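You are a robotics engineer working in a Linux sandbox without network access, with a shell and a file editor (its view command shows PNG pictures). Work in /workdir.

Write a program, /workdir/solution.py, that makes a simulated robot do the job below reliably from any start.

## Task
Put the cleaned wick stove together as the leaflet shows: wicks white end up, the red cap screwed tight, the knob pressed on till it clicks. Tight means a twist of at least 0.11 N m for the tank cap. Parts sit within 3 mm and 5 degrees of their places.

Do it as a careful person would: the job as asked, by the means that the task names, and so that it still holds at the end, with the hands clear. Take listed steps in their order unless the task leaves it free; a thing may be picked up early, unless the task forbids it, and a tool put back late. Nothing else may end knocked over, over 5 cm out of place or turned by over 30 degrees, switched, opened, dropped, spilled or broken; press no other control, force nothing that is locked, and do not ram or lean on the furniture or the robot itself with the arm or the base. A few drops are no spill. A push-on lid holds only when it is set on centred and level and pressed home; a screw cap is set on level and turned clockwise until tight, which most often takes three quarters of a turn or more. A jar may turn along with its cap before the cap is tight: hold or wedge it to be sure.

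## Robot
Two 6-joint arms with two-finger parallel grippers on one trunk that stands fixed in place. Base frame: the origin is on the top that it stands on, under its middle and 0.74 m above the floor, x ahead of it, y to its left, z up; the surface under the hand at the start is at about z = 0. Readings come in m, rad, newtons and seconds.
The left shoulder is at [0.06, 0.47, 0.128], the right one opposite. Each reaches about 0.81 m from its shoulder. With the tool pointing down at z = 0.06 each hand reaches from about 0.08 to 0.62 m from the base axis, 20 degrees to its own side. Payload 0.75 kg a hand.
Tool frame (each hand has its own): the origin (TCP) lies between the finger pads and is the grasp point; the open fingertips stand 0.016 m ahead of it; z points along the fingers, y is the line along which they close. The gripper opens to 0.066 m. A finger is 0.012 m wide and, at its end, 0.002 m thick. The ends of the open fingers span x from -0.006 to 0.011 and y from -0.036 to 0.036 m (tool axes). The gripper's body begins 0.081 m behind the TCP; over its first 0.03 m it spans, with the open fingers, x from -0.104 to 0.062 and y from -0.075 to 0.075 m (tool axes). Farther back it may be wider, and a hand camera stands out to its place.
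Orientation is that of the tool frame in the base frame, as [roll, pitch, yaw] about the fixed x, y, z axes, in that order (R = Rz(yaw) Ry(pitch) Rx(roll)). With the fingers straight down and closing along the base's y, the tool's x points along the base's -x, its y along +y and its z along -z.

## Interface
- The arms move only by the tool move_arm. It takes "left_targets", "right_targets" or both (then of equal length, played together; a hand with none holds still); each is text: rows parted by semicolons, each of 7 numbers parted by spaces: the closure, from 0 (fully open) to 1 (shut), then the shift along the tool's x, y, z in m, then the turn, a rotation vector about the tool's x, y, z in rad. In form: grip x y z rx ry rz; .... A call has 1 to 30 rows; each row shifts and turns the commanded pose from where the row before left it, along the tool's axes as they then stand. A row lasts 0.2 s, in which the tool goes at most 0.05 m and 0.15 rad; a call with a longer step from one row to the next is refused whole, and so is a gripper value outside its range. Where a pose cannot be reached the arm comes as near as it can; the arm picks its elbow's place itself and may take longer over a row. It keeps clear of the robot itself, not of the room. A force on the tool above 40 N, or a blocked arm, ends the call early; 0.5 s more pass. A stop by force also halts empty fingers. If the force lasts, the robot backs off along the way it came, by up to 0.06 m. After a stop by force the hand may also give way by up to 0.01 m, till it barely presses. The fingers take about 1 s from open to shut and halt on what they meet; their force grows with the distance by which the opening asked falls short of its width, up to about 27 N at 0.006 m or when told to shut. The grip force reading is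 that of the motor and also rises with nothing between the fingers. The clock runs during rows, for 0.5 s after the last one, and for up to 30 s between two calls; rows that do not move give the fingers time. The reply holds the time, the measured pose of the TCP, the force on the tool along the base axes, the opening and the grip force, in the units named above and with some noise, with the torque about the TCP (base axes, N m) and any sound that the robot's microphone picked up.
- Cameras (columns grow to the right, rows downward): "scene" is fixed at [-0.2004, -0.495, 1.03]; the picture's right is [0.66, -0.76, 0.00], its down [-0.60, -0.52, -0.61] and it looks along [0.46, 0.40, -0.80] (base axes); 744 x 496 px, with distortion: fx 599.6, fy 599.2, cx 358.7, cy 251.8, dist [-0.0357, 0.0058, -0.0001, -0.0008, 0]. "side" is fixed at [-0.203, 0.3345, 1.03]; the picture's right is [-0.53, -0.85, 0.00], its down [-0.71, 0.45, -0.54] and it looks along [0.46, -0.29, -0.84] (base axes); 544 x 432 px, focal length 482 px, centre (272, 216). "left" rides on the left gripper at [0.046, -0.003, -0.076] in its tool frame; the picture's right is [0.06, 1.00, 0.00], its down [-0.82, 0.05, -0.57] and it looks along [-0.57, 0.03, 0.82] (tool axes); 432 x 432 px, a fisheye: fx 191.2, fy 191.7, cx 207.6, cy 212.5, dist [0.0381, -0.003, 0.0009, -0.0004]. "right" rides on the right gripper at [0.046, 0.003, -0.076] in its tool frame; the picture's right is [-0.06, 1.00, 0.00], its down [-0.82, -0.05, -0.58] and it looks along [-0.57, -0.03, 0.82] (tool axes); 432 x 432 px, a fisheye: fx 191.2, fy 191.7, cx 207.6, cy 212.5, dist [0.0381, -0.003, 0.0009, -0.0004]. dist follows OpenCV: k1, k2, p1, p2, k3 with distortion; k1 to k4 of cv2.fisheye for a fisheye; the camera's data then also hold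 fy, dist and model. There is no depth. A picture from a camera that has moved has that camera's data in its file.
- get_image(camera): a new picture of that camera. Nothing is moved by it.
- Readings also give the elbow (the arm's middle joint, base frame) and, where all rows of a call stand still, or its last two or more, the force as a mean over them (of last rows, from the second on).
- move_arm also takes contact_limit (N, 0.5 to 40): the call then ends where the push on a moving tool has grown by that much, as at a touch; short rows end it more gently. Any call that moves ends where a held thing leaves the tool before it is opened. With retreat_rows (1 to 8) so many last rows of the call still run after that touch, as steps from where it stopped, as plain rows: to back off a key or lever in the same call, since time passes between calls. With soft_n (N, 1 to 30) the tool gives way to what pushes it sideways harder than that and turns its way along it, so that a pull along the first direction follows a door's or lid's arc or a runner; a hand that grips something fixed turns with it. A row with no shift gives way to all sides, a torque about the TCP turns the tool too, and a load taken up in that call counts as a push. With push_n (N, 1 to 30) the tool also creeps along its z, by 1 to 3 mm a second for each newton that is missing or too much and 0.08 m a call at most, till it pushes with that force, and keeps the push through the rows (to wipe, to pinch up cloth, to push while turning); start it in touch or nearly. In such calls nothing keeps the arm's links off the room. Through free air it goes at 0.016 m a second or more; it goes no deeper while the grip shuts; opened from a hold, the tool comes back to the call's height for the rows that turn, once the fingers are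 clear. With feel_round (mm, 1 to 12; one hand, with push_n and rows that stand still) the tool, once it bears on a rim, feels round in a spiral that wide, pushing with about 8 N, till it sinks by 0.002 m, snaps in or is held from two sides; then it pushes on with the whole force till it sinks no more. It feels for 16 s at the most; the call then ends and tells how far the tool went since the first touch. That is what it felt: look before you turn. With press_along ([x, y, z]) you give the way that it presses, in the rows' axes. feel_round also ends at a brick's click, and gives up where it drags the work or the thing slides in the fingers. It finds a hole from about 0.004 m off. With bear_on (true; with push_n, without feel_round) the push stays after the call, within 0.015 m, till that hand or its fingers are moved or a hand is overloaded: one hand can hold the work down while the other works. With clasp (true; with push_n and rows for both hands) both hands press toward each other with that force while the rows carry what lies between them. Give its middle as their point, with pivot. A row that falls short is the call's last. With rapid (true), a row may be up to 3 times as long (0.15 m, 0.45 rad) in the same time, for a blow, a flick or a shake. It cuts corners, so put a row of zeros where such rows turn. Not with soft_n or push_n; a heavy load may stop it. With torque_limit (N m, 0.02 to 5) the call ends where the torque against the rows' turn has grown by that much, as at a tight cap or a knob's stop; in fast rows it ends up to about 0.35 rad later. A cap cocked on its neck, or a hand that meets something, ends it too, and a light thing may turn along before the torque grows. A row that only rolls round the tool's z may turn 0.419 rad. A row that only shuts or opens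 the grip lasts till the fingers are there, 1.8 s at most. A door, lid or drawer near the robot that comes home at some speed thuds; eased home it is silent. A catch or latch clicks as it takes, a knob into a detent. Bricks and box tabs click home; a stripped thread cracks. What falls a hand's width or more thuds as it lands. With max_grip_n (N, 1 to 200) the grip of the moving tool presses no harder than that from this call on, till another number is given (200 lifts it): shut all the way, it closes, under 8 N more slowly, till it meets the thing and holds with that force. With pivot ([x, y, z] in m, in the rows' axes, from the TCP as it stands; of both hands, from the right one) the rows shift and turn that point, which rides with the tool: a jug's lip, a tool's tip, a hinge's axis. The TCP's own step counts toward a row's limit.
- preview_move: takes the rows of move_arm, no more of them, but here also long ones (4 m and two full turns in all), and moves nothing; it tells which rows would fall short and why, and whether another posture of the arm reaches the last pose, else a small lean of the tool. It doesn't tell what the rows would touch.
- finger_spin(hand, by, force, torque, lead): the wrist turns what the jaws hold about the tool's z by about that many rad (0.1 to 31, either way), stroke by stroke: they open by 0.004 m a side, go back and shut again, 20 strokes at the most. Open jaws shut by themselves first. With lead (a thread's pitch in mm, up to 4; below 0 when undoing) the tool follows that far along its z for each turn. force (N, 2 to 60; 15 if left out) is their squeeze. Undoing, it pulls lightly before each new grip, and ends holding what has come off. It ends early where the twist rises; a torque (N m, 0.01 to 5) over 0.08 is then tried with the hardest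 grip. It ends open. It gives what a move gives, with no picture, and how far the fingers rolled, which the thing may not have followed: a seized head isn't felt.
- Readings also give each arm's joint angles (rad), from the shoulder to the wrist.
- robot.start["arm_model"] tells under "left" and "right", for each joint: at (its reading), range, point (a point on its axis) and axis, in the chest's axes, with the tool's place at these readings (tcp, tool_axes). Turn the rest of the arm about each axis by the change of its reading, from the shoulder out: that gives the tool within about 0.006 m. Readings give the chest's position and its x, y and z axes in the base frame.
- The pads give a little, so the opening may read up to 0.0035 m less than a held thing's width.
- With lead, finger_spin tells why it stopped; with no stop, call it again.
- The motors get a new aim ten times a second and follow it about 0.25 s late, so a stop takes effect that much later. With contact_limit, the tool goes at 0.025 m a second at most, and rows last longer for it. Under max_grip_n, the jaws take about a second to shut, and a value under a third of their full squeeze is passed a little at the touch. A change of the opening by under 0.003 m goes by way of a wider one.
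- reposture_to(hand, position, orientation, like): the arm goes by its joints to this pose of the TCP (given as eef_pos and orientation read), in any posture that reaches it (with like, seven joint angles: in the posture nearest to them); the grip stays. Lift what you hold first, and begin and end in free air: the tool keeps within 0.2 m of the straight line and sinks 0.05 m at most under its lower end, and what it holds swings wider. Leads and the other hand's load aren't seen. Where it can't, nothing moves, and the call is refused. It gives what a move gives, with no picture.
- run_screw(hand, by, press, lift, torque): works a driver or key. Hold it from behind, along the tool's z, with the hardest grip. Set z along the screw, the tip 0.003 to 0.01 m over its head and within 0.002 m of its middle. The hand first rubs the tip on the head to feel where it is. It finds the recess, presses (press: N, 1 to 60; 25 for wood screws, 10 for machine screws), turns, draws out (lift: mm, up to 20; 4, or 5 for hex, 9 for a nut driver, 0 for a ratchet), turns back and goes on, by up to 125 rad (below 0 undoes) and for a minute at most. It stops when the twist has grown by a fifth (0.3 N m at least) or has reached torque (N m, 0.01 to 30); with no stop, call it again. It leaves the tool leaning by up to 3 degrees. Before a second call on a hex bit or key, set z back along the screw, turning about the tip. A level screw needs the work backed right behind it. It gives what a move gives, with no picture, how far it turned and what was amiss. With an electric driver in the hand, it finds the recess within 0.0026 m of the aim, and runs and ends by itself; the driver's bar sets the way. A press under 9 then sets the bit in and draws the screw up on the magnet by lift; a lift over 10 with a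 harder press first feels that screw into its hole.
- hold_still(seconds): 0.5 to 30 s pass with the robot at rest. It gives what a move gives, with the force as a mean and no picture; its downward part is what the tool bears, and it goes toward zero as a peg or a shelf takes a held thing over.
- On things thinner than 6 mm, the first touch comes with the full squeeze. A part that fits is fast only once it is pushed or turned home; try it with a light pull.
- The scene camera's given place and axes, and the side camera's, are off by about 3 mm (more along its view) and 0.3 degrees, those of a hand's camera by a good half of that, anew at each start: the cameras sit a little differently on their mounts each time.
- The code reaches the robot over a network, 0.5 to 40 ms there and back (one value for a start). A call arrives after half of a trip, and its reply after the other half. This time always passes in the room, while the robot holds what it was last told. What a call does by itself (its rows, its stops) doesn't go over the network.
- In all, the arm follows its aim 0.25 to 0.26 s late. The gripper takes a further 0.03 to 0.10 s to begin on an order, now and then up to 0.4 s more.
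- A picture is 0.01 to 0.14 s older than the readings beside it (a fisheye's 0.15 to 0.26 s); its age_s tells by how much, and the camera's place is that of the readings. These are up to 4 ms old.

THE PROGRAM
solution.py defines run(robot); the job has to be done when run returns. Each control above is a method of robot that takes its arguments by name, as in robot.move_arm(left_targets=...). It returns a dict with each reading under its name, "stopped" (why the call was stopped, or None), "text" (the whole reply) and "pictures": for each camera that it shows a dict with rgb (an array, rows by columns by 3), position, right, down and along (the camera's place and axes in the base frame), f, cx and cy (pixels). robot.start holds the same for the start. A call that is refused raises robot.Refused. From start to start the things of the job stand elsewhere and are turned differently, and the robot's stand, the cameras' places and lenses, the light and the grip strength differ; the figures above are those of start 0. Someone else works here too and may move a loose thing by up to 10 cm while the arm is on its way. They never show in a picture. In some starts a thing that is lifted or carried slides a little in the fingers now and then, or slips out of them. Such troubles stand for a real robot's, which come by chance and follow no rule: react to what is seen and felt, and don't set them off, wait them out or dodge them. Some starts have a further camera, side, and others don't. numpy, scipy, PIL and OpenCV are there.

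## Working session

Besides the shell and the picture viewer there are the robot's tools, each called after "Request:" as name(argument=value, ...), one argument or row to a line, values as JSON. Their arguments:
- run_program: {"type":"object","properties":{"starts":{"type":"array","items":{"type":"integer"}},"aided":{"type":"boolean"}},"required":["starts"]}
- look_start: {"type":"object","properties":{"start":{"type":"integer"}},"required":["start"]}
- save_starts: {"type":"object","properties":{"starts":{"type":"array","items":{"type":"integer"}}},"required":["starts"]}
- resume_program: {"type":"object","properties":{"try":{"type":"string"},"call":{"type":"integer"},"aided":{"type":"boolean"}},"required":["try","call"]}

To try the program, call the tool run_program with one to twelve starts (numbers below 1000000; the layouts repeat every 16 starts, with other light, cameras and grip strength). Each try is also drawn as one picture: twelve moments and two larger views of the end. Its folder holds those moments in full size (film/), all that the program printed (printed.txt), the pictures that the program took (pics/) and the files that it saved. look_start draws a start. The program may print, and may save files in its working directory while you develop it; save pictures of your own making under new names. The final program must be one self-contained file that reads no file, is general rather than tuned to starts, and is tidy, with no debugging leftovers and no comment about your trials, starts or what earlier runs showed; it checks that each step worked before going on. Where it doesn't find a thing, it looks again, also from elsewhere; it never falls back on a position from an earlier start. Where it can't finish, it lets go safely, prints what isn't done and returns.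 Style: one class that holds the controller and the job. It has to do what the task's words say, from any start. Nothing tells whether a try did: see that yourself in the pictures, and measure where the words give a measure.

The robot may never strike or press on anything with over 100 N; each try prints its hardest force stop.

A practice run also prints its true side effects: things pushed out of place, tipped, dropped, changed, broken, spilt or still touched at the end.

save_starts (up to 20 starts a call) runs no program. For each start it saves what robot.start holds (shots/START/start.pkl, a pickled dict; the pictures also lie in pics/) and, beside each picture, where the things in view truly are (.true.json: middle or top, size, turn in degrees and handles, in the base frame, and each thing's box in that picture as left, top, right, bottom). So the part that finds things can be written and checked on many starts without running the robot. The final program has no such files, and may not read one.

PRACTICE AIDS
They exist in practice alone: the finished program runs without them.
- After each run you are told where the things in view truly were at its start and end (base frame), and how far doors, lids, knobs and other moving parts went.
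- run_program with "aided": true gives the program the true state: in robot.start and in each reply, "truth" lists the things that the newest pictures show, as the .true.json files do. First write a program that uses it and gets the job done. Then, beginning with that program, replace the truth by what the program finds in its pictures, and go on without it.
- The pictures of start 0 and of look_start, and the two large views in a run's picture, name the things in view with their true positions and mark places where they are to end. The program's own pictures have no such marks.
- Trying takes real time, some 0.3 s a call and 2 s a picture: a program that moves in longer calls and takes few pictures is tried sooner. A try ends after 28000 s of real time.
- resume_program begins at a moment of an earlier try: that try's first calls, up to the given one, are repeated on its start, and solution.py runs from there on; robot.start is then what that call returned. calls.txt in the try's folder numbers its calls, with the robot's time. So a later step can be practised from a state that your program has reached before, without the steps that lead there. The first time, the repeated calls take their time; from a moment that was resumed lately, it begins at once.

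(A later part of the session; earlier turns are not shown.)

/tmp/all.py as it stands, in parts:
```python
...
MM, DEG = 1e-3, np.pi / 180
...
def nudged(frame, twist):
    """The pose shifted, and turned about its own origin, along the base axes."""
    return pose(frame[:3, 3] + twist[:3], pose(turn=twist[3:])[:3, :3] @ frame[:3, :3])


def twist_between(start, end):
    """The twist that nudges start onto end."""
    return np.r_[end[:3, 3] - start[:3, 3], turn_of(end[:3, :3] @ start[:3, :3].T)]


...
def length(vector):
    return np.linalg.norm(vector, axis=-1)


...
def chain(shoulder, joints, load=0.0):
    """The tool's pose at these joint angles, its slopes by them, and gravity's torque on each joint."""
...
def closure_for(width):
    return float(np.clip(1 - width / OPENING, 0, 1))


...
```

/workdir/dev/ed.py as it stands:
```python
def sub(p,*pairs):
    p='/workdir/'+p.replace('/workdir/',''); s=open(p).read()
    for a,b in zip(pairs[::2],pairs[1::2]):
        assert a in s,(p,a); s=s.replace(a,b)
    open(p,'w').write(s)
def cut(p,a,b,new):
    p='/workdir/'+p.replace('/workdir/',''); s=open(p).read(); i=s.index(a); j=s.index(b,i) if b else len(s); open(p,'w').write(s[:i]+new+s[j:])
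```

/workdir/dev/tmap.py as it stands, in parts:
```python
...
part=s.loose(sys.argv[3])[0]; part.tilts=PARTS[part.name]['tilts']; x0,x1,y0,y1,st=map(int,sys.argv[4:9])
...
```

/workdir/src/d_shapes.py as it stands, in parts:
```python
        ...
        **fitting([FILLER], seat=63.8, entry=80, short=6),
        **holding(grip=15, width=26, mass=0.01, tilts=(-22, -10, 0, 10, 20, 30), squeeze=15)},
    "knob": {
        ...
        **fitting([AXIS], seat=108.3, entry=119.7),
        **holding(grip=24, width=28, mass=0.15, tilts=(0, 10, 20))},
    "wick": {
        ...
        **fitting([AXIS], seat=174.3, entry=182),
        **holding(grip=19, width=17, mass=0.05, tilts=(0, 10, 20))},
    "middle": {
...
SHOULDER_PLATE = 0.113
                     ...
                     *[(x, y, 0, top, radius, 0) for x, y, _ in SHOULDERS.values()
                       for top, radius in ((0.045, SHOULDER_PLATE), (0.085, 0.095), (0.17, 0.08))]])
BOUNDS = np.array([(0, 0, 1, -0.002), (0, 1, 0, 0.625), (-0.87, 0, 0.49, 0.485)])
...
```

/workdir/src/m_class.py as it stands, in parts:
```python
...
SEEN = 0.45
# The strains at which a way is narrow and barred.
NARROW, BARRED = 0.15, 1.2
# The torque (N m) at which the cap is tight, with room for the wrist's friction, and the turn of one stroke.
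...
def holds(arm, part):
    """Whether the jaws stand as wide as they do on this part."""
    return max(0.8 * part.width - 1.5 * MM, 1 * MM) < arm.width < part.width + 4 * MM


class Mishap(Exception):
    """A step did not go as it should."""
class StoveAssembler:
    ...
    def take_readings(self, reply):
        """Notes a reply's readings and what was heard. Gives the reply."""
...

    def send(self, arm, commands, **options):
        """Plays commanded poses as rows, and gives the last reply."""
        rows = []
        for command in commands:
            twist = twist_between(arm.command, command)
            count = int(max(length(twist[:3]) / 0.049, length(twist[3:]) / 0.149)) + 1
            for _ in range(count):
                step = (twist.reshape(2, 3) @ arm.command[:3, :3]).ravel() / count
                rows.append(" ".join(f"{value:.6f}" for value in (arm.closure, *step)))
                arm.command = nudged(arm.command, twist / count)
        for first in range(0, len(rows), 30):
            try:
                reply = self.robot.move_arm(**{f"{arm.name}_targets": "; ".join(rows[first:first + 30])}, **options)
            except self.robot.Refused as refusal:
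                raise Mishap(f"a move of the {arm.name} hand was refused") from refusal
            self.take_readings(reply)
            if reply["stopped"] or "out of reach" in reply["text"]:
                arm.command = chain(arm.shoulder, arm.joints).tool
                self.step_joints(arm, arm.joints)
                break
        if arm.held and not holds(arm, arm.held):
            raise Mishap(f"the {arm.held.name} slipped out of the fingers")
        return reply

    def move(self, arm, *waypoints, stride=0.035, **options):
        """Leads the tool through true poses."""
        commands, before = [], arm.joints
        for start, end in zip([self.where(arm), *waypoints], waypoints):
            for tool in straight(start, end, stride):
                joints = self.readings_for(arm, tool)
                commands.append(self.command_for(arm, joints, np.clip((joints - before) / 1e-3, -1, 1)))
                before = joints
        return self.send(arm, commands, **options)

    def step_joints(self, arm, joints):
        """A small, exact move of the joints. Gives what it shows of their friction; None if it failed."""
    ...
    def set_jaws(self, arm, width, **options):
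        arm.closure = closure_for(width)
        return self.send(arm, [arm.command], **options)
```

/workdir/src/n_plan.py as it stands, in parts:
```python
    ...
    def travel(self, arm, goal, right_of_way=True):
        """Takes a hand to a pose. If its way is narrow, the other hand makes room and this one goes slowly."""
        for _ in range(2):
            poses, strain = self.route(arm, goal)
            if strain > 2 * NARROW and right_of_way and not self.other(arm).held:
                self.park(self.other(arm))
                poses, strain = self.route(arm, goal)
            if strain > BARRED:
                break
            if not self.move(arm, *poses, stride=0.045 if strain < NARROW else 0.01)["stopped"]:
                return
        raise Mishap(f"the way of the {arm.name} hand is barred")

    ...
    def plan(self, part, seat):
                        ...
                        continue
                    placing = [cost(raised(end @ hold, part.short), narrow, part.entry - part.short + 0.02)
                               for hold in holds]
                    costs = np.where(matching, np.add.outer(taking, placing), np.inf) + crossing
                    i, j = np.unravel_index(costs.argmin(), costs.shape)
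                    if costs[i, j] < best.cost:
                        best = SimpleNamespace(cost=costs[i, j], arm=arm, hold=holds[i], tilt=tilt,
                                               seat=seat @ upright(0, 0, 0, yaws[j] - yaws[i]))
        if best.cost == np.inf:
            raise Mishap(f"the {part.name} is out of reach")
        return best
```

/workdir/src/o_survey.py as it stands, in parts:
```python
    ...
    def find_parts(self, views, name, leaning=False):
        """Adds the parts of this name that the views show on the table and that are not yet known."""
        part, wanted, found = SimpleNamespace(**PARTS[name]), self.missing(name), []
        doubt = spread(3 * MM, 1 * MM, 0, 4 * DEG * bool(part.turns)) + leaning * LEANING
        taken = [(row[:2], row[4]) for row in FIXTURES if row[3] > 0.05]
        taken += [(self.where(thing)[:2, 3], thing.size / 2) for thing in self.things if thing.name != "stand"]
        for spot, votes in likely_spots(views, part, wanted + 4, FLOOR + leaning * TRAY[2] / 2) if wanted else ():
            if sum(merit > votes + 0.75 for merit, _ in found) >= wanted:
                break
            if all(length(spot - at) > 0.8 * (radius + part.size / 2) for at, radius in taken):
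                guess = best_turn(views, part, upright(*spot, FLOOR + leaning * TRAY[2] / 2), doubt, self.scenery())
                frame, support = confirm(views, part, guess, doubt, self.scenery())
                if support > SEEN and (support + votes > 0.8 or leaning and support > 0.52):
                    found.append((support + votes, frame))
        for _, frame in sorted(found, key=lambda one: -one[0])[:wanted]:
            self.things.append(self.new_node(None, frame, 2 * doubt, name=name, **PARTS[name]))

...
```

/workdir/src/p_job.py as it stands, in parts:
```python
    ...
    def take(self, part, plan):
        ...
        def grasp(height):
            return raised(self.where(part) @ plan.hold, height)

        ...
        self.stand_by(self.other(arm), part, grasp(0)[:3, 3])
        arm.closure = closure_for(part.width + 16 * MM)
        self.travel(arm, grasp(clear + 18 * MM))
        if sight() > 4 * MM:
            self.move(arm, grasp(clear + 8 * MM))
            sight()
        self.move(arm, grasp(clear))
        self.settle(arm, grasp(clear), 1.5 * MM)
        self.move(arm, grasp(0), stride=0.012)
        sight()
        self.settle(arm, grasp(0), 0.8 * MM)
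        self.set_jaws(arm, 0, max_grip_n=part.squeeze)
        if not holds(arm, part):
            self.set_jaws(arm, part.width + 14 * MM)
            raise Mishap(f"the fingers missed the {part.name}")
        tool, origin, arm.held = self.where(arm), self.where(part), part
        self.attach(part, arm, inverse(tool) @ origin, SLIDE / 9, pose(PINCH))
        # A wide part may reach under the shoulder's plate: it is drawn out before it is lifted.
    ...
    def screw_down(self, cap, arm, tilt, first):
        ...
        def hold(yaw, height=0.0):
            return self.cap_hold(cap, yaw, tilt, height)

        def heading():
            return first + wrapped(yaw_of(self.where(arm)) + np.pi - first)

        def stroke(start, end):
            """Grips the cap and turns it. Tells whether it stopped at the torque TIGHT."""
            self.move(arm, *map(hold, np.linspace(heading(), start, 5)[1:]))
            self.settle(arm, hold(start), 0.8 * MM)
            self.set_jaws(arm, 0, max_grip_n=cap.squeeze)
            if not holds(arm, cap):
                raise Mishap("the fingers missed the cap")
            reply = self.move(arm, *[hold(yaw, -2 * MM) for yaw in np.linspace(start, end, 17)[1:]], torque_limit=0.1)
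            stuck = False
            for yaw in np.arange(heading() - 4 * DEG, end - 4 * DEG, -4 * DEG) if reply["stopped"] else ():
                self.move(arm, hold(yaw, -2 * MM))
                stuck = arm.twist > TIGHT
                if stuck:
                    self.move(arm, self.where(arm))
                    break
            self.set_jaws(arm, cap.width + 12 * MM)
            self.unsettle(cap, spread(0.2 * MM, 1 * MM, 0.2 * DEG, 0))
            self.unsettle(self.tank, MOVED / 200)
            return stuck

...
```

```bash
cd /workdir/dev; python3 - <<'E'
from ed import *
D='src/d_shapes.py'
sub(D,'((0.045, SHOULDER_PLATE), (0.085, 0.095), (0.17, 0.08))','((0.092, SHOULDER_PLATE), (0.17, 0.08))',
'tilts=(-22, -10, 0, 10, 20, 30)','tilts=(-32, -22, -10, 0, 10, 20, 30)',
'mass=0.05, tilts=(0, 10, 20)','mass=0.05, tilts=(0, 10, 20, -10, -18)','mass=0.15, tilts=(0, 10, 20)','mass=0.15, tilts=(0, 10, 20, -10)')
sub(D,'tilts=(-32, -22, -10, 0, 10, 20, 30)','tilts=(0, 10, 20, 30, -10, -22, -32)')
sub('src/o_survey.py','if row[3] > 0.05]','if row[4] < SHOULDER_PLATE]')
M='src/m_class.py'
cut(M,'    def send(','    def move(','''    def send(self, arm, commands, **options):
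        """Plays commanded poses as rows. Tells whether they ran to their end."""
        rows, complete = [], True
        for command in commands:
            twist = twist_between(arm.command, command)
            count = int(max(length(twist[:3]) / 0.049, length(twist[3:]) / 0.149)) + 1
            for _ in range(count):
                step = (twist.reshape(2, 3) @ arm.command[:3, :3]).ravel() / count
                rows.append(" ".join(f"{value:.6f}" for value in (arm.closure, *step)))
                arm.command = nudged(arm.command, twist / count)
        while rows and complete:
            try:
                reply = self.robot.move_arm(**{f"{arm.name}_targets": "; ".join(rows[:30])}, **options)
            except self.robot.Refused as refusal:
                raise Mishap(f"a move of the {arm.name} hand was refused") from refusal
            self.take_readings(reply)
            rows, complete = rows[30:], not reply["stopped"] and "out of reach" not in reply["text"]
        if not complete:
            arm.command = chain(arm.shoulder, arm.joints).tool
            self.step_joints(arm, arm.joints)
        if arm.held and not holds(arm, arm.held):
            raise Mishap(f"the {arm.held.name} slipped out of the fingers")
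        return complete

''')
sub(M,'''        """Leads the tool through true poses."""''','''        """Leads the tool through true poses. Tells whether it got to the last one."""''',
'''        arm.closure = closure_for(width)
        return self.send(''','''        arm.closure = closure_for(width)
        self.send(''',
'''# The strains at which a way is narrow and barred.
NARROW, BARRED = 0.15, 1.2''','''# The strains at which a way is narrow, a way is barred, and a hold is not worth trying.
NARROW, BARRED, HOPELESS = 0.15, 1.2, 8''')
sub('src/n_plan.py','if not self.move(arm, *poses, stride=0.045 if strain < NARROW else 0.01)["stopped"]:','if self.move(arm, *poses, stride=0.045 if strain < NARROW else 0.01):',
'if best.cost == np.inf:','if best.cost > HOPELESS:')
sub('src/p_job.py','''            reply = self.move(arm, *[hold(yaw, -2 * MM) for yaw in np.linspace(start, end, 17)[1:]], torque_limit=0.1)
''','''            free = self.move(arm, *[hold(yaw, -2 * MM) for yaw in np.linspace(start, end, 17)[1:]], torque_limit=0.1)
''','for yaw in np.arange(heading() - 4 * DEG, end - 4 * DEG, -4 * DEG) if reply["stopped"] else ():','for yaw in () if free else np.arange(heading() - 4 * DEG, end - 4 * DEG, -4 * DEG):',
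'''        self.move(arm, grasp(0), stride=0.012)
''','''        if not self.move(arm, grasp(0), stride=0.012):
            raise Mishap(f"the hand does not get down to the {part.name}")
''')
E
export OMP_NUM_THREADS=1; (python3 tmap.py 018_start42 51 strainer -20 200 320 480 20 > /tmp/m1) & 
( python3 tmap.py 018_start47 697 spreader 0 120 -360 -300 15 > /tmp/m3;  python3 tplan.py 1 2 6 8 12 >> /tmp/m3) ; wait; cat /tmp/m1 /tmp/m3
```

```text
strainer 
      480  460  440  420  400  380  360  340  320
 200 L    L    L    L0.6    .    . L0.3 L0.1 L0.1
 180    .    .    . L1.1    .    .    .    .    .
 160    .    .    .    .    .    .    .    .    .
 140    .    .    .    .    .    . L0.1 L    L   
 120    .    .    .    .    .    .    . L    L   
 100    .    .    .    .    .    .    . L    L   
  80    .    .    .    .    .    .    . L    L   
  60    .    .    .    .    .    .    .    . L   
  40    .    .    .    .    .    .    . L    L   
  20    .    .    .    .    .    .    . L    L   
   0    .    .    .    .    .    .    . L    L   
 -20    .    .    .    .    .    . L    L    L   
spreader 
     -300 -315 -330 -345 -360
 120 R    R       .    .    .
 105 R    R       .    .    .
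  90 R    R       .    .    .
  75 R       .    .    .    .
  60 R       .    .    .    .
  45 R       .    .    .    .
  30 R    R       .    .    .
  15 R    R       .    .    .
   0 R    R       .    .    .
1 stL-22:0.4 knL10:1.2 caL20:0.4 riR0:0.2 wiL35:0.5 wiL35:0.5 wiL30:0.5 wiL25:0.4 wiL25:0.4 wiL20:0.3 wiL20:0.3 wiL20:0.3 inR0:0.2 spR0:0.2 miR0:0.3 ouR0:0.2 stL25:0.5
2 stL20:0.5 knL0:0.3 caL20:0.4 riR0:0.2 wiL35:0.5 wiL35:0.5 wiL30:0.5 wiL25:0.4 wiL25:0.4 wiL20:0.3 wiL20:0.3 wiL20:0.3 inR0:0.2 spR0:0.2 miR0:0.3 ouR0:0.2 stL25:0.5
6 stL20:0.3 knL0:0.3 caL20:0.4 riR0:0.2 wiL35:0.5 wiL35:0.5 wiL30:0.5 wiL25:0.4 wiL25:0.4 wiL20:0.3 wiL20:0.3 wiL20:0.3 inR0:0.3 spR0:0.2 miR0:0.2 ouR0:0.2 stL25:0.5
8 stL20:0.3 knL0:0.3 caL20:0.4 riR0:0.2 wiL35:0.5 wiL35:0.5 wiL30:0.5 wiL25:0.4 wiL25:0.4 wiL20:0.3 wiL20:0.3 wiL20:0.3 inR0:0.2 spR0:0.2 miR0:0.2 ouR0:0.2 stL25:0.5
12 stL-22:0.4 knL0:0.3 caL20:0.4 riR0:0.2 wiL35:0.5 wiL35:0.5 wiL30:0.5 wiL25:0.4 wiL25:0.4 wiL20:0.3 wiL20:0.3 wiL20:0.3 inR0:0.2 spR0:0.2 miR0:0.3 ouR0:0.2 stL25:0.5
```

```bash
cd /workdir && python3 dev/build.py dev/full.py && wc -l solution.py src/* && cat dev/build.py && cat dev/full.py && cat dev/hooks.py
```

```text
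  1687 solution.py
   104 src/a_geom.py
    96 src/b_arm.py
   202 src/c_vision.py
   207 src/d_shapes.py
   119 src/e_find.py
   276 src/m_class.py
   139 src/n_plan.py
   119 src/o_survey.py
   317 src/p_job.py
  3266 total
import sys,glob,base64,zlib
s=''.join(open(f).read() for f in sorted(glob.glob('/workdir/src/*.py')))
if len(sys.argv)>1:
    s+='\nCK=None\n'+open('/workdir/dev/hooks.py').read()
    for f in sys.argv[1:]:
        s+='\n'+(open(f).read() if f.endswith('.py') else 'CK=%r\n'%base64.b64encode(zlib.compress(open(f,'rb').read())))
open('/workdir/solution.py','w').write(s); compile(s,'solution.py','exec')
def script(s): s.run()
import pickle, traceback, io, builtins, time
LOG=[]; TXT=io.StringIO()
np.set_printoptions(suppress=True,linewidth=220,formatter={'float':lambda v:f'{v:.1f}'})
def say(*a): builtins.print(*a,file=TXT)
NAMES={'fuel strainer':'strainer','burner ring':'ring','stove wick':'wick','inner sleeve':'inner','middle sleeve':'middle','outer sleeve':'outer','flame spreader':'spreader','pot stand':'stand','tank cap':'cap'}
NP=[0]; _ep=edge_probes
def edge_probes(*a):
    r=_ep(*a); NP[0]=len(r.pixels) if r else 0; return r
class Spy:
    def __init__(s,r): s.r=r; s.start=r.start; s.Refused=r.Refused; s.n=0; s.time=0; s.truth=r.start.get('truth'); s.pic=None; s.last=r.start; s.cap=None; s.tw=[]
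    def __getattr__(s,k):
        f=getattr(s.r,k)
        def g(**kw):
            s.n+=1
            try: r=f(**kw)
            except s.Refused as e: say(s.n,'REFUSED',k,str(e)[:200]); raise
            s.time=r.get('time',s.time); s.truth=r.get('truth',s.truth)
            if k=='get_image': s.pic=r['pictures'][kw['camera']]
            else:
                s.last=r
                if s.cap and k=='move_arm' and kw.get(s.cap+'_targets','0')[0]=='1': s.tw.append('%.2f'%r[s.cap+'_wrist_torque'][2]+'!'*bool(r['stopped'])+'/'*('torque_limit' in kw))
                extra=[l for l in r['text'].split('\n') if l.strip() and not l.startswith(('time','left_','right_','chest','hardest','stops so','stopped')) and 'allow a turn' not in l]
                if extra or r['stopped']: say(s.n,'  >>',k,r['stopped'],' | '.join(extra)[:400])
            return r
        return g
class Dev(StoveAssembler):
    tag=''
    def __init__(s,r):
        super().__init__(Spy(r))
        def init(m,t): Exception.__init__(m,t); say(s.robot.n,'MISHAP',t)
        Mishap.__init__=init
    def note(s,v,**k):
        v.log=dict(n=s.robot.n,pic=s.robot.pic,pose=v.pose,clear=np.packbits(v.clear),tag=s.tag,name=v.camera.name,truth=s.robot.truth,things=[(t.name,s.where(t)) for t in s.things],fits=[],**k); LOG.append(v.log)
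    def look(s,arm):
        say(s.robot.n+2,'look',arm.name,s.tag,f't={s.robot.time}')
        v=super().look(arm); s.note(v,q=arm.joints,w=arm.width,tool=s.where(arm)); return v
    def measure(s,vs,t,start=None):
        v=vs[0]; g,_,D=s.sighting(v,t); f=super().measure(vs,t,start)
        if f is not None:
            d=twist_between(g,f.pose); f.chi=d@np.linalg.solve(D,d); f.d=d
            if hasattr(v,'log'): v.log['fits'].append((t.name,inverse(v.pose)@g,inverse(v.pose)@f.pose,f.support))
            if (t.name!='fingers' or f.chi>15) and (start is None or t.name=='tank'): say(f'     fit {t.name} s={f.support:.2f} n={NP[0]} sh=1 chi={f.chi:.0f}',d[:3]/MM,d[3:]/DEG)
        return f
    def believe(s,v,t,f):
        super().believe(v,t,f)
        if hasattr(v,'log'):
            v.log.update(pose=v.pose,things=[(t.name,s.where(t)) for t in s.things])
            if v.camera.parent: v.log['tool']=s.where(v.camera.parent)
    def settle(s,arm,goal,tolerance=.5*MM,point=PINCH):
        n=s.robot.n; m0=carry(goal,point)-carry(s.where(arm),point); r=super().settle(arm,goal,tolerance,point)
        say(s.robot.n,f'   settle {s.robot.n-n} .',m0/MM,(carry(goal,point)-carry(s.where(arm),point))/MM); return r
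    def plan(s,part,seat):
        s.checkpoint(); s.tag=part.name; p=super().plan(part,seat); s.p=p; say(s.robot.n,'=====',part.name,p.arm.name,f'tilt {p.tilt/DEG:.0f} cost {p.cost:.2f}',s.where(part)[:3,3]/MM); return p
    def inspect(s,part,slip,arm,*o):
        r=super().inspect(part,slip,arm,*o)
        if arm.held is part:
            d=inverse(pose(PINCH))@inverse(s.where(arm))@s.where(part)@s.p.hold@pose(PINCH); say(s.robot.n,f'   inhand {part.name} w={arm.width/MM:.1f} s={r:.2f}',d[:3,3]/MM,turn_of(d)/DEG)
        return r
    def misfit(s,part,seat):
        d=super().misfit(part,seat)
        if part.parent is not None and getattr(s,'said',0)!=s.robot.n: s.said=s.robot.n; say(s.robot.n,'   at',part.name,d[:3]/MM,d[3:]/DEG,f'F',np.array(s.robot.last[s.p.arm.name+'_wrist_force']))
        return d
    def seated(s,arm,part,seat):
        n=s.robot.n; r=super().seated(arm,part,seat); d=s.misfit(part,seat)
        if s.robot.n>n+4: say(n+4,'NOTE doubt')
        say(s.robot.n,'SEATED' if r else 'UNSEATED',part.name,d[:3]/MM,d[3:]/DEG); return r
    def rise(s,arm,h):
        if arm.held: say(s.robot.n,'NOTE again')
        return super().rise(arm,h)
    def find_parts(s,views,name,leaning=False):
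        n=len(s.things); super().find_parts(views,name,leaning)
        say(s.robot.n,'found',name,leaning,[s.where(t)[:3,3]/MM for t in s.things[n:]],'NOTE missing'*bool(s.missing(name)))
    def route(s,arm,goal):
        t=time.process_time(); r=super().route(arm,goal); say(s.robot.n,'travel',arm.name,goal[:3,3]/MM,f'{len(r[0])} poses {time.process_time()-t:.1f}s worst {r[1]:.2f}'); return r
    def survey(s):
        super().survey(); T=s.where(s.tank); say(s.robot.n,'TANK',T[:3,3]/MM,f'{yaw_of(T)/DEG:.1f}',len(s.fixtures))
    def screw_down(s,cap,arm,*a):
        s.robot.cap=arm.name
        try: return super().screw_down(cap,arm,*a)
        finally: say(s.robot.n,'TWIST',*s.robot.tw); s.robot.cap=None
    def watch_tank(s,arm,part):
        r=super().watch_tank(arm,part)
        if not r: say(s.robot.n,'NOTE tank lost')
        return r
    def stand_by(s,*a,**k):
        r=super().stand_by(*a,**k)
        if not r: say(s.robot.n,'parked instead')
        return r
    def checkpoint(s):
        pickle.dump((s.robot.n,{k:v for k,v in s.__dict__.items() if k!='robot'}),open(f'ck_{s.robot.n}.pkl','wb')); say(s.robot.n,'checkpoint')
    def truths(s):
        t=s.robot.truth
        return t['things'] if isinstance(t,dict) else t or []
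def run(robot):
    s=Dev(robot)
    if CK:
        import base64,zlib
        s.robot.n,d=pickle.loads(zlib.decompress(base64.b64decode(CK))); s.__dict__.update(d)
    try: script(s)
    except Exception: print(traceback.format_exc()[-900:])
    finally:
        for a in s.arms: say(a.name,'offsets',s.state[a.errors][:6]/DEG,'flex',s.state[a.errors][6:]*1e3,'cam',s.state[a.camera.cells]*1e3,'trail',a.trail.ravel()*1e3)
        say('cpu',time.process_time())
        pickle.dump(LOG,open('log.pkl','wb')); open('say.txt','w').write(TXT.getvalue())
```

```bash
cd /workdir && cat src/p_job*
```

```text
    # ------------------------------------------------------------ handling parts

    def stand_by(self, arm, part, *spots, sides=(25, 32, 18, 10, 0)):
        """Puts a hand where it sees a part's seat from the side, and leaves the other one room where that is and
        at some spots. Tells whether there is such a place; if not, the hand is parked."""
        target = carry(self.where(self.tank), np.mean(part.seats, 0)[:3, 3] + part.entry * UP)
        yaws = bearing(arm.shoulder, target) + np.sign(arm.shoulder[1]) * DEG * np.array(sides)
        shunned = [(*spot[:2], 0, 1, 0.115, 0) for spot in (self.where(self.other(arm))[:3, 3], *spots)]
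        goal, strain = self.viewpoint(arm, target, (0.3, 0.34, 0.38), yaws, DEG * np.array([50, 40, 58]), 12 * DEG,
                                      shunned)
        if strain < 0.5:
            with suppress(Mishap):
                if length(twist_between(self.where(arm), goal)) > 0.03:
                    self.travel(arm, goal, right_of_way=False)
                return True
        self.park(arm)
        return False

    def watch_tank(self, arm, part):
        """Has a hand stand by. Tells whether the tank is still in its place; if not, it is searched for."""
        if not self.stand_by(arm, part) or self.inspect(self.tank, MOVED, arm) > 0.8 * SEEN:
            return True
        print("The tank is not where it was: looking for it.")
        self.park(arm)
        self.park(self.other(arm))
        self.unsettle(self.tank, 100 * MOVED)
        self.find_tank(arm)
        self.stand_by(arm, part)
        return False

    def inspect(self, part, slip, *arms):
        return self.track([self.look(arm) for arm in arms], part, slip)

    def misfit(self, part, seat):
        """The twist by which a part is off a seat."""
        return twist_between(self.where(self.tank) @ seat, self.where(part))

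    def tool_for(self, arm, seat, height):
        """The pose of the tool that brings what it holds to a height over a seat."""
        return raised(self.where(self.tank) @ seat, height) @ inverse(self.where(arm.held)) @ self.where(arm)

    def rise(self, arm, height):
        self.move(arm, self.lifted(arm, self.where(arm), height), stride=0.014)

    def take(self, part, plan):
        """Comes down on a part under sight, grips it and lifts it a little."""
        arm, clear = plan.arm, part.height - part.grip + 8 * MM

        def grasp(height):
            return raised(self.where(part) @ plan.hold, height)

        def sight():
            before = grasp(0)
            if self.inspect(part, MOVED, arm) < 0.9 * SEEN:
                raise Mishap(f"the {part.name} is not where it was")
            return length((grasp(0) - before)[:3, 3])

        self.stand_by(self.other(arm), part, grasp(0)[:3, 3])
        arm.closure = closure_for(part.width + 16 * MM)
        self.travel(arm, grasp(clear + 18 * MM))
        if sight() > 4 * MM:
            self.move(arm, grasp(clear + 8 * MM))
            sight()
        self.move(arm, grasp(clear))
        self.settle(arm, grasp(clear), 1.5 * MM)
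        if not self.move(arm, grasp(0), stride=0.012):
            raise Mishap(f"the hand does not get down to the {part.name}")
        sight()
        self.settle(arm, grasp(0), 0.8 * MM)
        self.set_jaws(arm, 0, max_grip_n=part.squeeze)
        if not holds(arm, part):
            self.set_jaws(arm, part.width + 14 * MM)
            raise Mishap(f"the fingers missed the {part.name}")
        tool, origin, arm.held = self.where(arm), self.where(part), part
        self.attach(part, arm, inverse(tool) @ origin, SLIDE / 9, pose(PINCH))
        # A wide part may reach under the shoulder's plate: it is drawn out before it is lifted.
        outward = (origin[:3, 3] - arm.shoulder) * (1, 1, 0)
        drawn = pose(unit(outward) * max(SHOULDER_PLATE + part.size / 2 - length(outward), 0))
        part.origin = drawn @ origin
        self.move(arm, raised(tool, 7 * MM), drawn @ raised(tool, 9 * MM), drawn @ raised(tool, 0.04), stride=0.012)
        self.inspect(part, SLIDE, arm)

    def sink(self, arm, seat, entry, clear, *watchers):
        """Lowers the held part into a seat that it enters at the height `entry` over it."""
        part = arm.held

        def goal(height):
            return self.tool_for(arm, seat @ upright(*aside, 0), height)

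        def foot():
            return (inverse(self.where(arm)) @ self.where(part))[:3, 3]

        def above():
            return self.misfit(part, seat)[2]

        for aside in [(0, 0), (0, 0), *around(1.2 * MM, 4)]:
            self.unsettle(part, SLIDE / 25)
            self.inspect(part, SLIDE, arm)
            self.move(arm, goal(min(above(), clear + 15 * MM)), goal(entry + 10 * MM), stride=0.012)
            self.settle(arm, goal(entry + 8 * MM), 0.8 * MM, foot())
            self.inspect(part, SLIDE, arm, *watchers)
            with suppress(Mishap):
                self.settle(arm, goal(entry + 2.5 * MM), point=foot())
                for depth in (0.5 * MM, 4 * MM):
                    shift = carry(goal(entry - depth), foot()) - self.where(part)[:3, 3]
                    self.step_joints(arm, self.shifted_joints(arm, foot(), shift))
                for height in sorted({max(part.short - 2 * MM, entry - 10 * MM), part.short - 2 * MM}, reverse=True):
                    self.move(arm, goal(height), stride=0.006)
                    if above() > height + 7 * MM:
                        break
                stayed_in_hand = not 0 < self.inspect(part, SLIDE / 9, arm) < 0.9 * SEEN
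                if stayed_in_hand and part.short + 2 * MM < above() < entry - 4 * MM:
                    self.move(arm, goal(part.short - 6 * MM), stride=0.006)
                if stayed_in_hand and above() < part.short + 2.5 * MM:
                    return
            self.rise(arm, entry + 15 * MM - above())
        raise Mishap(f"the {part.name} does not go in")

    def insert(self, arm, seat):
        """Carries the held part to its seat and lowers it in, while the other hand watches."""
        part, helper = arm.held, self.other(arm)
        self.watch_tank(helper, part)
        for _ in range(3):
            self.travel(arm, self.tool_for(arm, seat, part.clear + 25 * MM))
            if self.watch_tank(helper, part):
                break
        else:
            raise Mishap("the tank is not in sight")
        self.sink(arm, seat, part.entry, part.clear, helper)

    def press_home(self, arm):
        """Presses the held knob straight down, a little harder each time, till it is heard to click."""
        for depth in (3, 5, 8, 12, 16):
            if not self.clicked:
                self.step_joints(arm, self.shifted_joints(arm, PINCH, -depth * MM * UP))
        if not self.clicked:
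            raise Mishap("the knob did not click")

    def let_go(self, arm):
        part, arm.held = arm.held, None
        self.attach(part, None, self.where(part), ASKEW)
        self.set_jaws(arm, part.width + 12 * MM)
        self.rise(arm, part.height - part.grip + 20 * MM)
        self.unsettle(self.tank, MOVED / 200)

    def put_back(self, arm):
        """Sets the held part down where it was taken, or failing that on whatever is just below."""
        part = arm.held
        entry = max(part.shape.sunk, part.short + 4 * MM)
        try:
            self.travel(arm, raised(part.origin @ part.hold, entry + 30 * MM))
            self.sink(arm, inverse(self.where(self.tank)) @ part.origin, entry, entry)
        except Mishap:
            with suppress(Mishap):
                self.move(arm, raised(self.where(arm), FLOOR - self.where(part)[2, 3]), contact_limit=20)
        self.let_go(arm)

    def seated(self, arm, part, seat):
        """Tells whether a part is seen to sit in its seat, from other sides if in doubt. If not, it is loose again."""
        for side in (None, 0, 40):
            if side is not None:
                self.watch_tank(self.other(arm), part)
                self.park(self.other(arm))
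                self.view_of(arm, carry(self.where(self.tank) @ seat, part.height * UP), side * DEG, 0.22, (12, 25, 35))
                self.stand_by(self.other(arm), part, sides=(side, 20))
            self.attach(part, self.tank, seat, PLAY, raised(seat, part.height))
            support = self.inspect(part, ASKEW, arm, self.other(arm))
            misfit = lever(part.height * UP) @ self.misfit(part, seat)
            in_place = length(misfit[:2]) < 2.6 * MM and misfit[2] < 2.3 * MM and length(misfit[3:5]) < 5 * DEG
            if support > SEEN and in_place and (self.clicked or part.name != "knob"):
                self.attach(part, self.tank, seat, PLAY)
                return True
        self.attach(part, None, self.where(part), ASKEW / 4)
        if support < SEEN:
            self.forget(part)
        return False

    def fetch_and_fit(self, part, seat):
        """One try at a part. Tells whether it is then seated; a part that got away is searched for."""
        plan, self.clicked = self.plan(part, seat), False
        arm, part.hold, wanted = plan.arm, plan.hold, self.missing(part.name)
        self.tried.append(self.where(part) @ plan.hold)
        try:
            self.take(part, plan)
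            self.insert(arm, plan.seat)
            if part.name == "knob":
                self.press_home(arm)
            self.let_go(arm)
        except Mishap as mishap:
            print(f"Trying again: {mishap}.")
            if arm.held and holds(arm, part):
                self.put_back(arm)
            else:
                self.attach(part, None, self.where(part), ASKEW)
                arm.held = None
                self.rise(arm, 0.06)
            arm.closure = 0.0
        if length(self.misfit(part, seat)[:2]) > 0.05 or self.where(part)[2, 3] < 0.04:
            self.forget(part)
        elif self.seated(arm, part, plan.seat):
            return True
        if self.missing(part.name) > wanted:
            with self.wary(LOOSE_HEIGHT):
                self.search(arm, part.name, self.where(part)[:3, 3])
        return False

    def mount(self, name, seat):
        """Takes a part to a seat, and goes on till it is seen to sit there. Gives the part."""
        self.tried = []
        for _ in range(8):
            if not self.loose(name):
                raise Mishap(f"no {name} was found")
            part = min(self.loose(name), key=lambda one: length(self.misfit(one, seat)[:3]))
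            if self.fetch_and_fit(part, seat):
                return part
        raise Mishap(f"the {name} could not be seated")

    def cap_hold(self, cap, yaw, tilt, height=0.0):
        return pose(self.where(cap)[:3, 3] + (cap.grip + height) * UP, pointing(yaw, tilt)) @ pose(-PINCH)

    def screw_down(self, cap, arm, tilt, first):
        """Turns the cap clockwise in strokes that begin at the hand's yaw `first`, till it is down and tight."""
        def hold(yaw, height=0.0):
            return self.cap_hold(cap, yaw, tilt, height)

        def heading():
            return first + wrapped(yaw_of(self.where(arm)) + np.pi - first)

        def stroke(start, end):
            """Grips the cap and turns it. Tells whether it stopped at the torque TIGHT."""
            self.move(arm, *map(hold, np.linspace(heading(), start, 5)[1:]))
            self.settle(arm, hold(start), 0.8 * MM)
            self.set_jaws(arm, 0, max_grip_n=cap.squeeze)
            if not holds(arm, cap):
                raise Mishap("the fingers missed the cap")
            free = self.move(arm, *[hold(yaw, -2 * MM) for yaw in np.linspace(start, end, 17)[1:]], torque_limit=0.1)
            stuck = False
            for yaw in () if free else np.arange(heading() - 4 * DEG, end - 4 * DEG, -4 * DEG):
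                self.move(arm, hold(yaw, -2 * MM))
                stuck = arm.twist > TIGHT
                if stuck:
                    self.move(arm, self.where(arm))
                    break
            self.set_jaws(arm, cap.width + 12 * MM)
            self.unsettle(cap, spread(0.2 * MM, 1 * MM, 0.2 * DEG, 0))
            self.unsettle(self.tank, MOVED / 200)
            return stuck

        self.watch_tank(self.other(arm), cap)
        arm.closure = closure_for(cap.width + 12 * MM)
        self.travel(arm, hold(first - 30 * DEG, 35 * MM))
        self.inspect(cap, ASKEW, arm, self.other(arm))
        self.move(arm, hold(first, 15 * MM))
        for count in range(1, 25):
            stuck = stroke(first, first - STROKE)
            if stuck or count % 4 == 0:
                self.inspect(cap, ASKEW, arm, self.other(arm))
            if stuck and self.misfit(cap, cap.seats[0])[2] < -3.5 * MM:
                return
            if stuck:
                # A cap that binds while it is still high sits cocked: it is turned back and started anew.
                stroke(first - STROKE, first)
        raise Mishap("the cap does not go tight")

    def tighten(self, cap):
        """Screws the cap down, with the hand and in the sector for which the posts leave most room."""
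        hull, yaws = self.hull(cap.width + 12 * MM), np.arange(0, 2 * np.pi, STROKE / 8)
        for _ in range(3):
            choices = []
            for arm in self.arms:
                bodies = self.obstacles(arm, cap)
                for tilt in (-9 * DEG, 9 * DEG):
                    strains = [self.strain(arm, self.cap_hold(cap, yaw, tilt), hull, bodies) for yaw in yaws]
                    choices += [(np.roll(strains, 8 - k)[:9].sum(), arm, tilt, yaw) for k, yaw in enumerate(yaws)]
            _, arm, tilt, first = min(choices, key=lambda choice: choice[0])
            try:
                self.screw_down(cap, arm, tilt, first)
                return
            except Mishap as mishap:
                print(f"Trying again: {mishap}.")
                self.set_jaws(arm, cap.width + 12 * MM)
            finally:
                self.rise(arm, 35 * MM)
        raise Mishap("the cap did not go tight")

    # ------------------------------------------------------------ the job

    def clear_hands(self):
        """Sets down what is still held, and draws both hands back."""
        for arm in sorted(self.arms, key=lambda arm: arm.held is None):
            with suppress(Mishap):
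                if arm.held:
                    self.put_back(arm)
                self.park(arm)

    def run(self):
        left_to_do = list(PARTS)
        try:
            with self.wary(LOOSE_HEIGHT):
                self.survey()
            for name, part in PARTS.items():
                tank = self.where(self.tank)
                for seat in sorted(part["seats"], key=lambda one: -length((tank @ one)[:3, 3] - self.left.shoulder)):
                    mounted = self.mount(name, seat)
                if name == "cap":
                    self.tighten(mounted)
                left_to_do.remove(name)
            print("The stove is put together.")
        except Mishap as mishap:
            print(f"Stopped because {mishap}. Not done: {', '.join(left_to_do)}.")
        finally:
            self.clear_hands()


def run(robot):
    StoveAssembler(robot).run()
```

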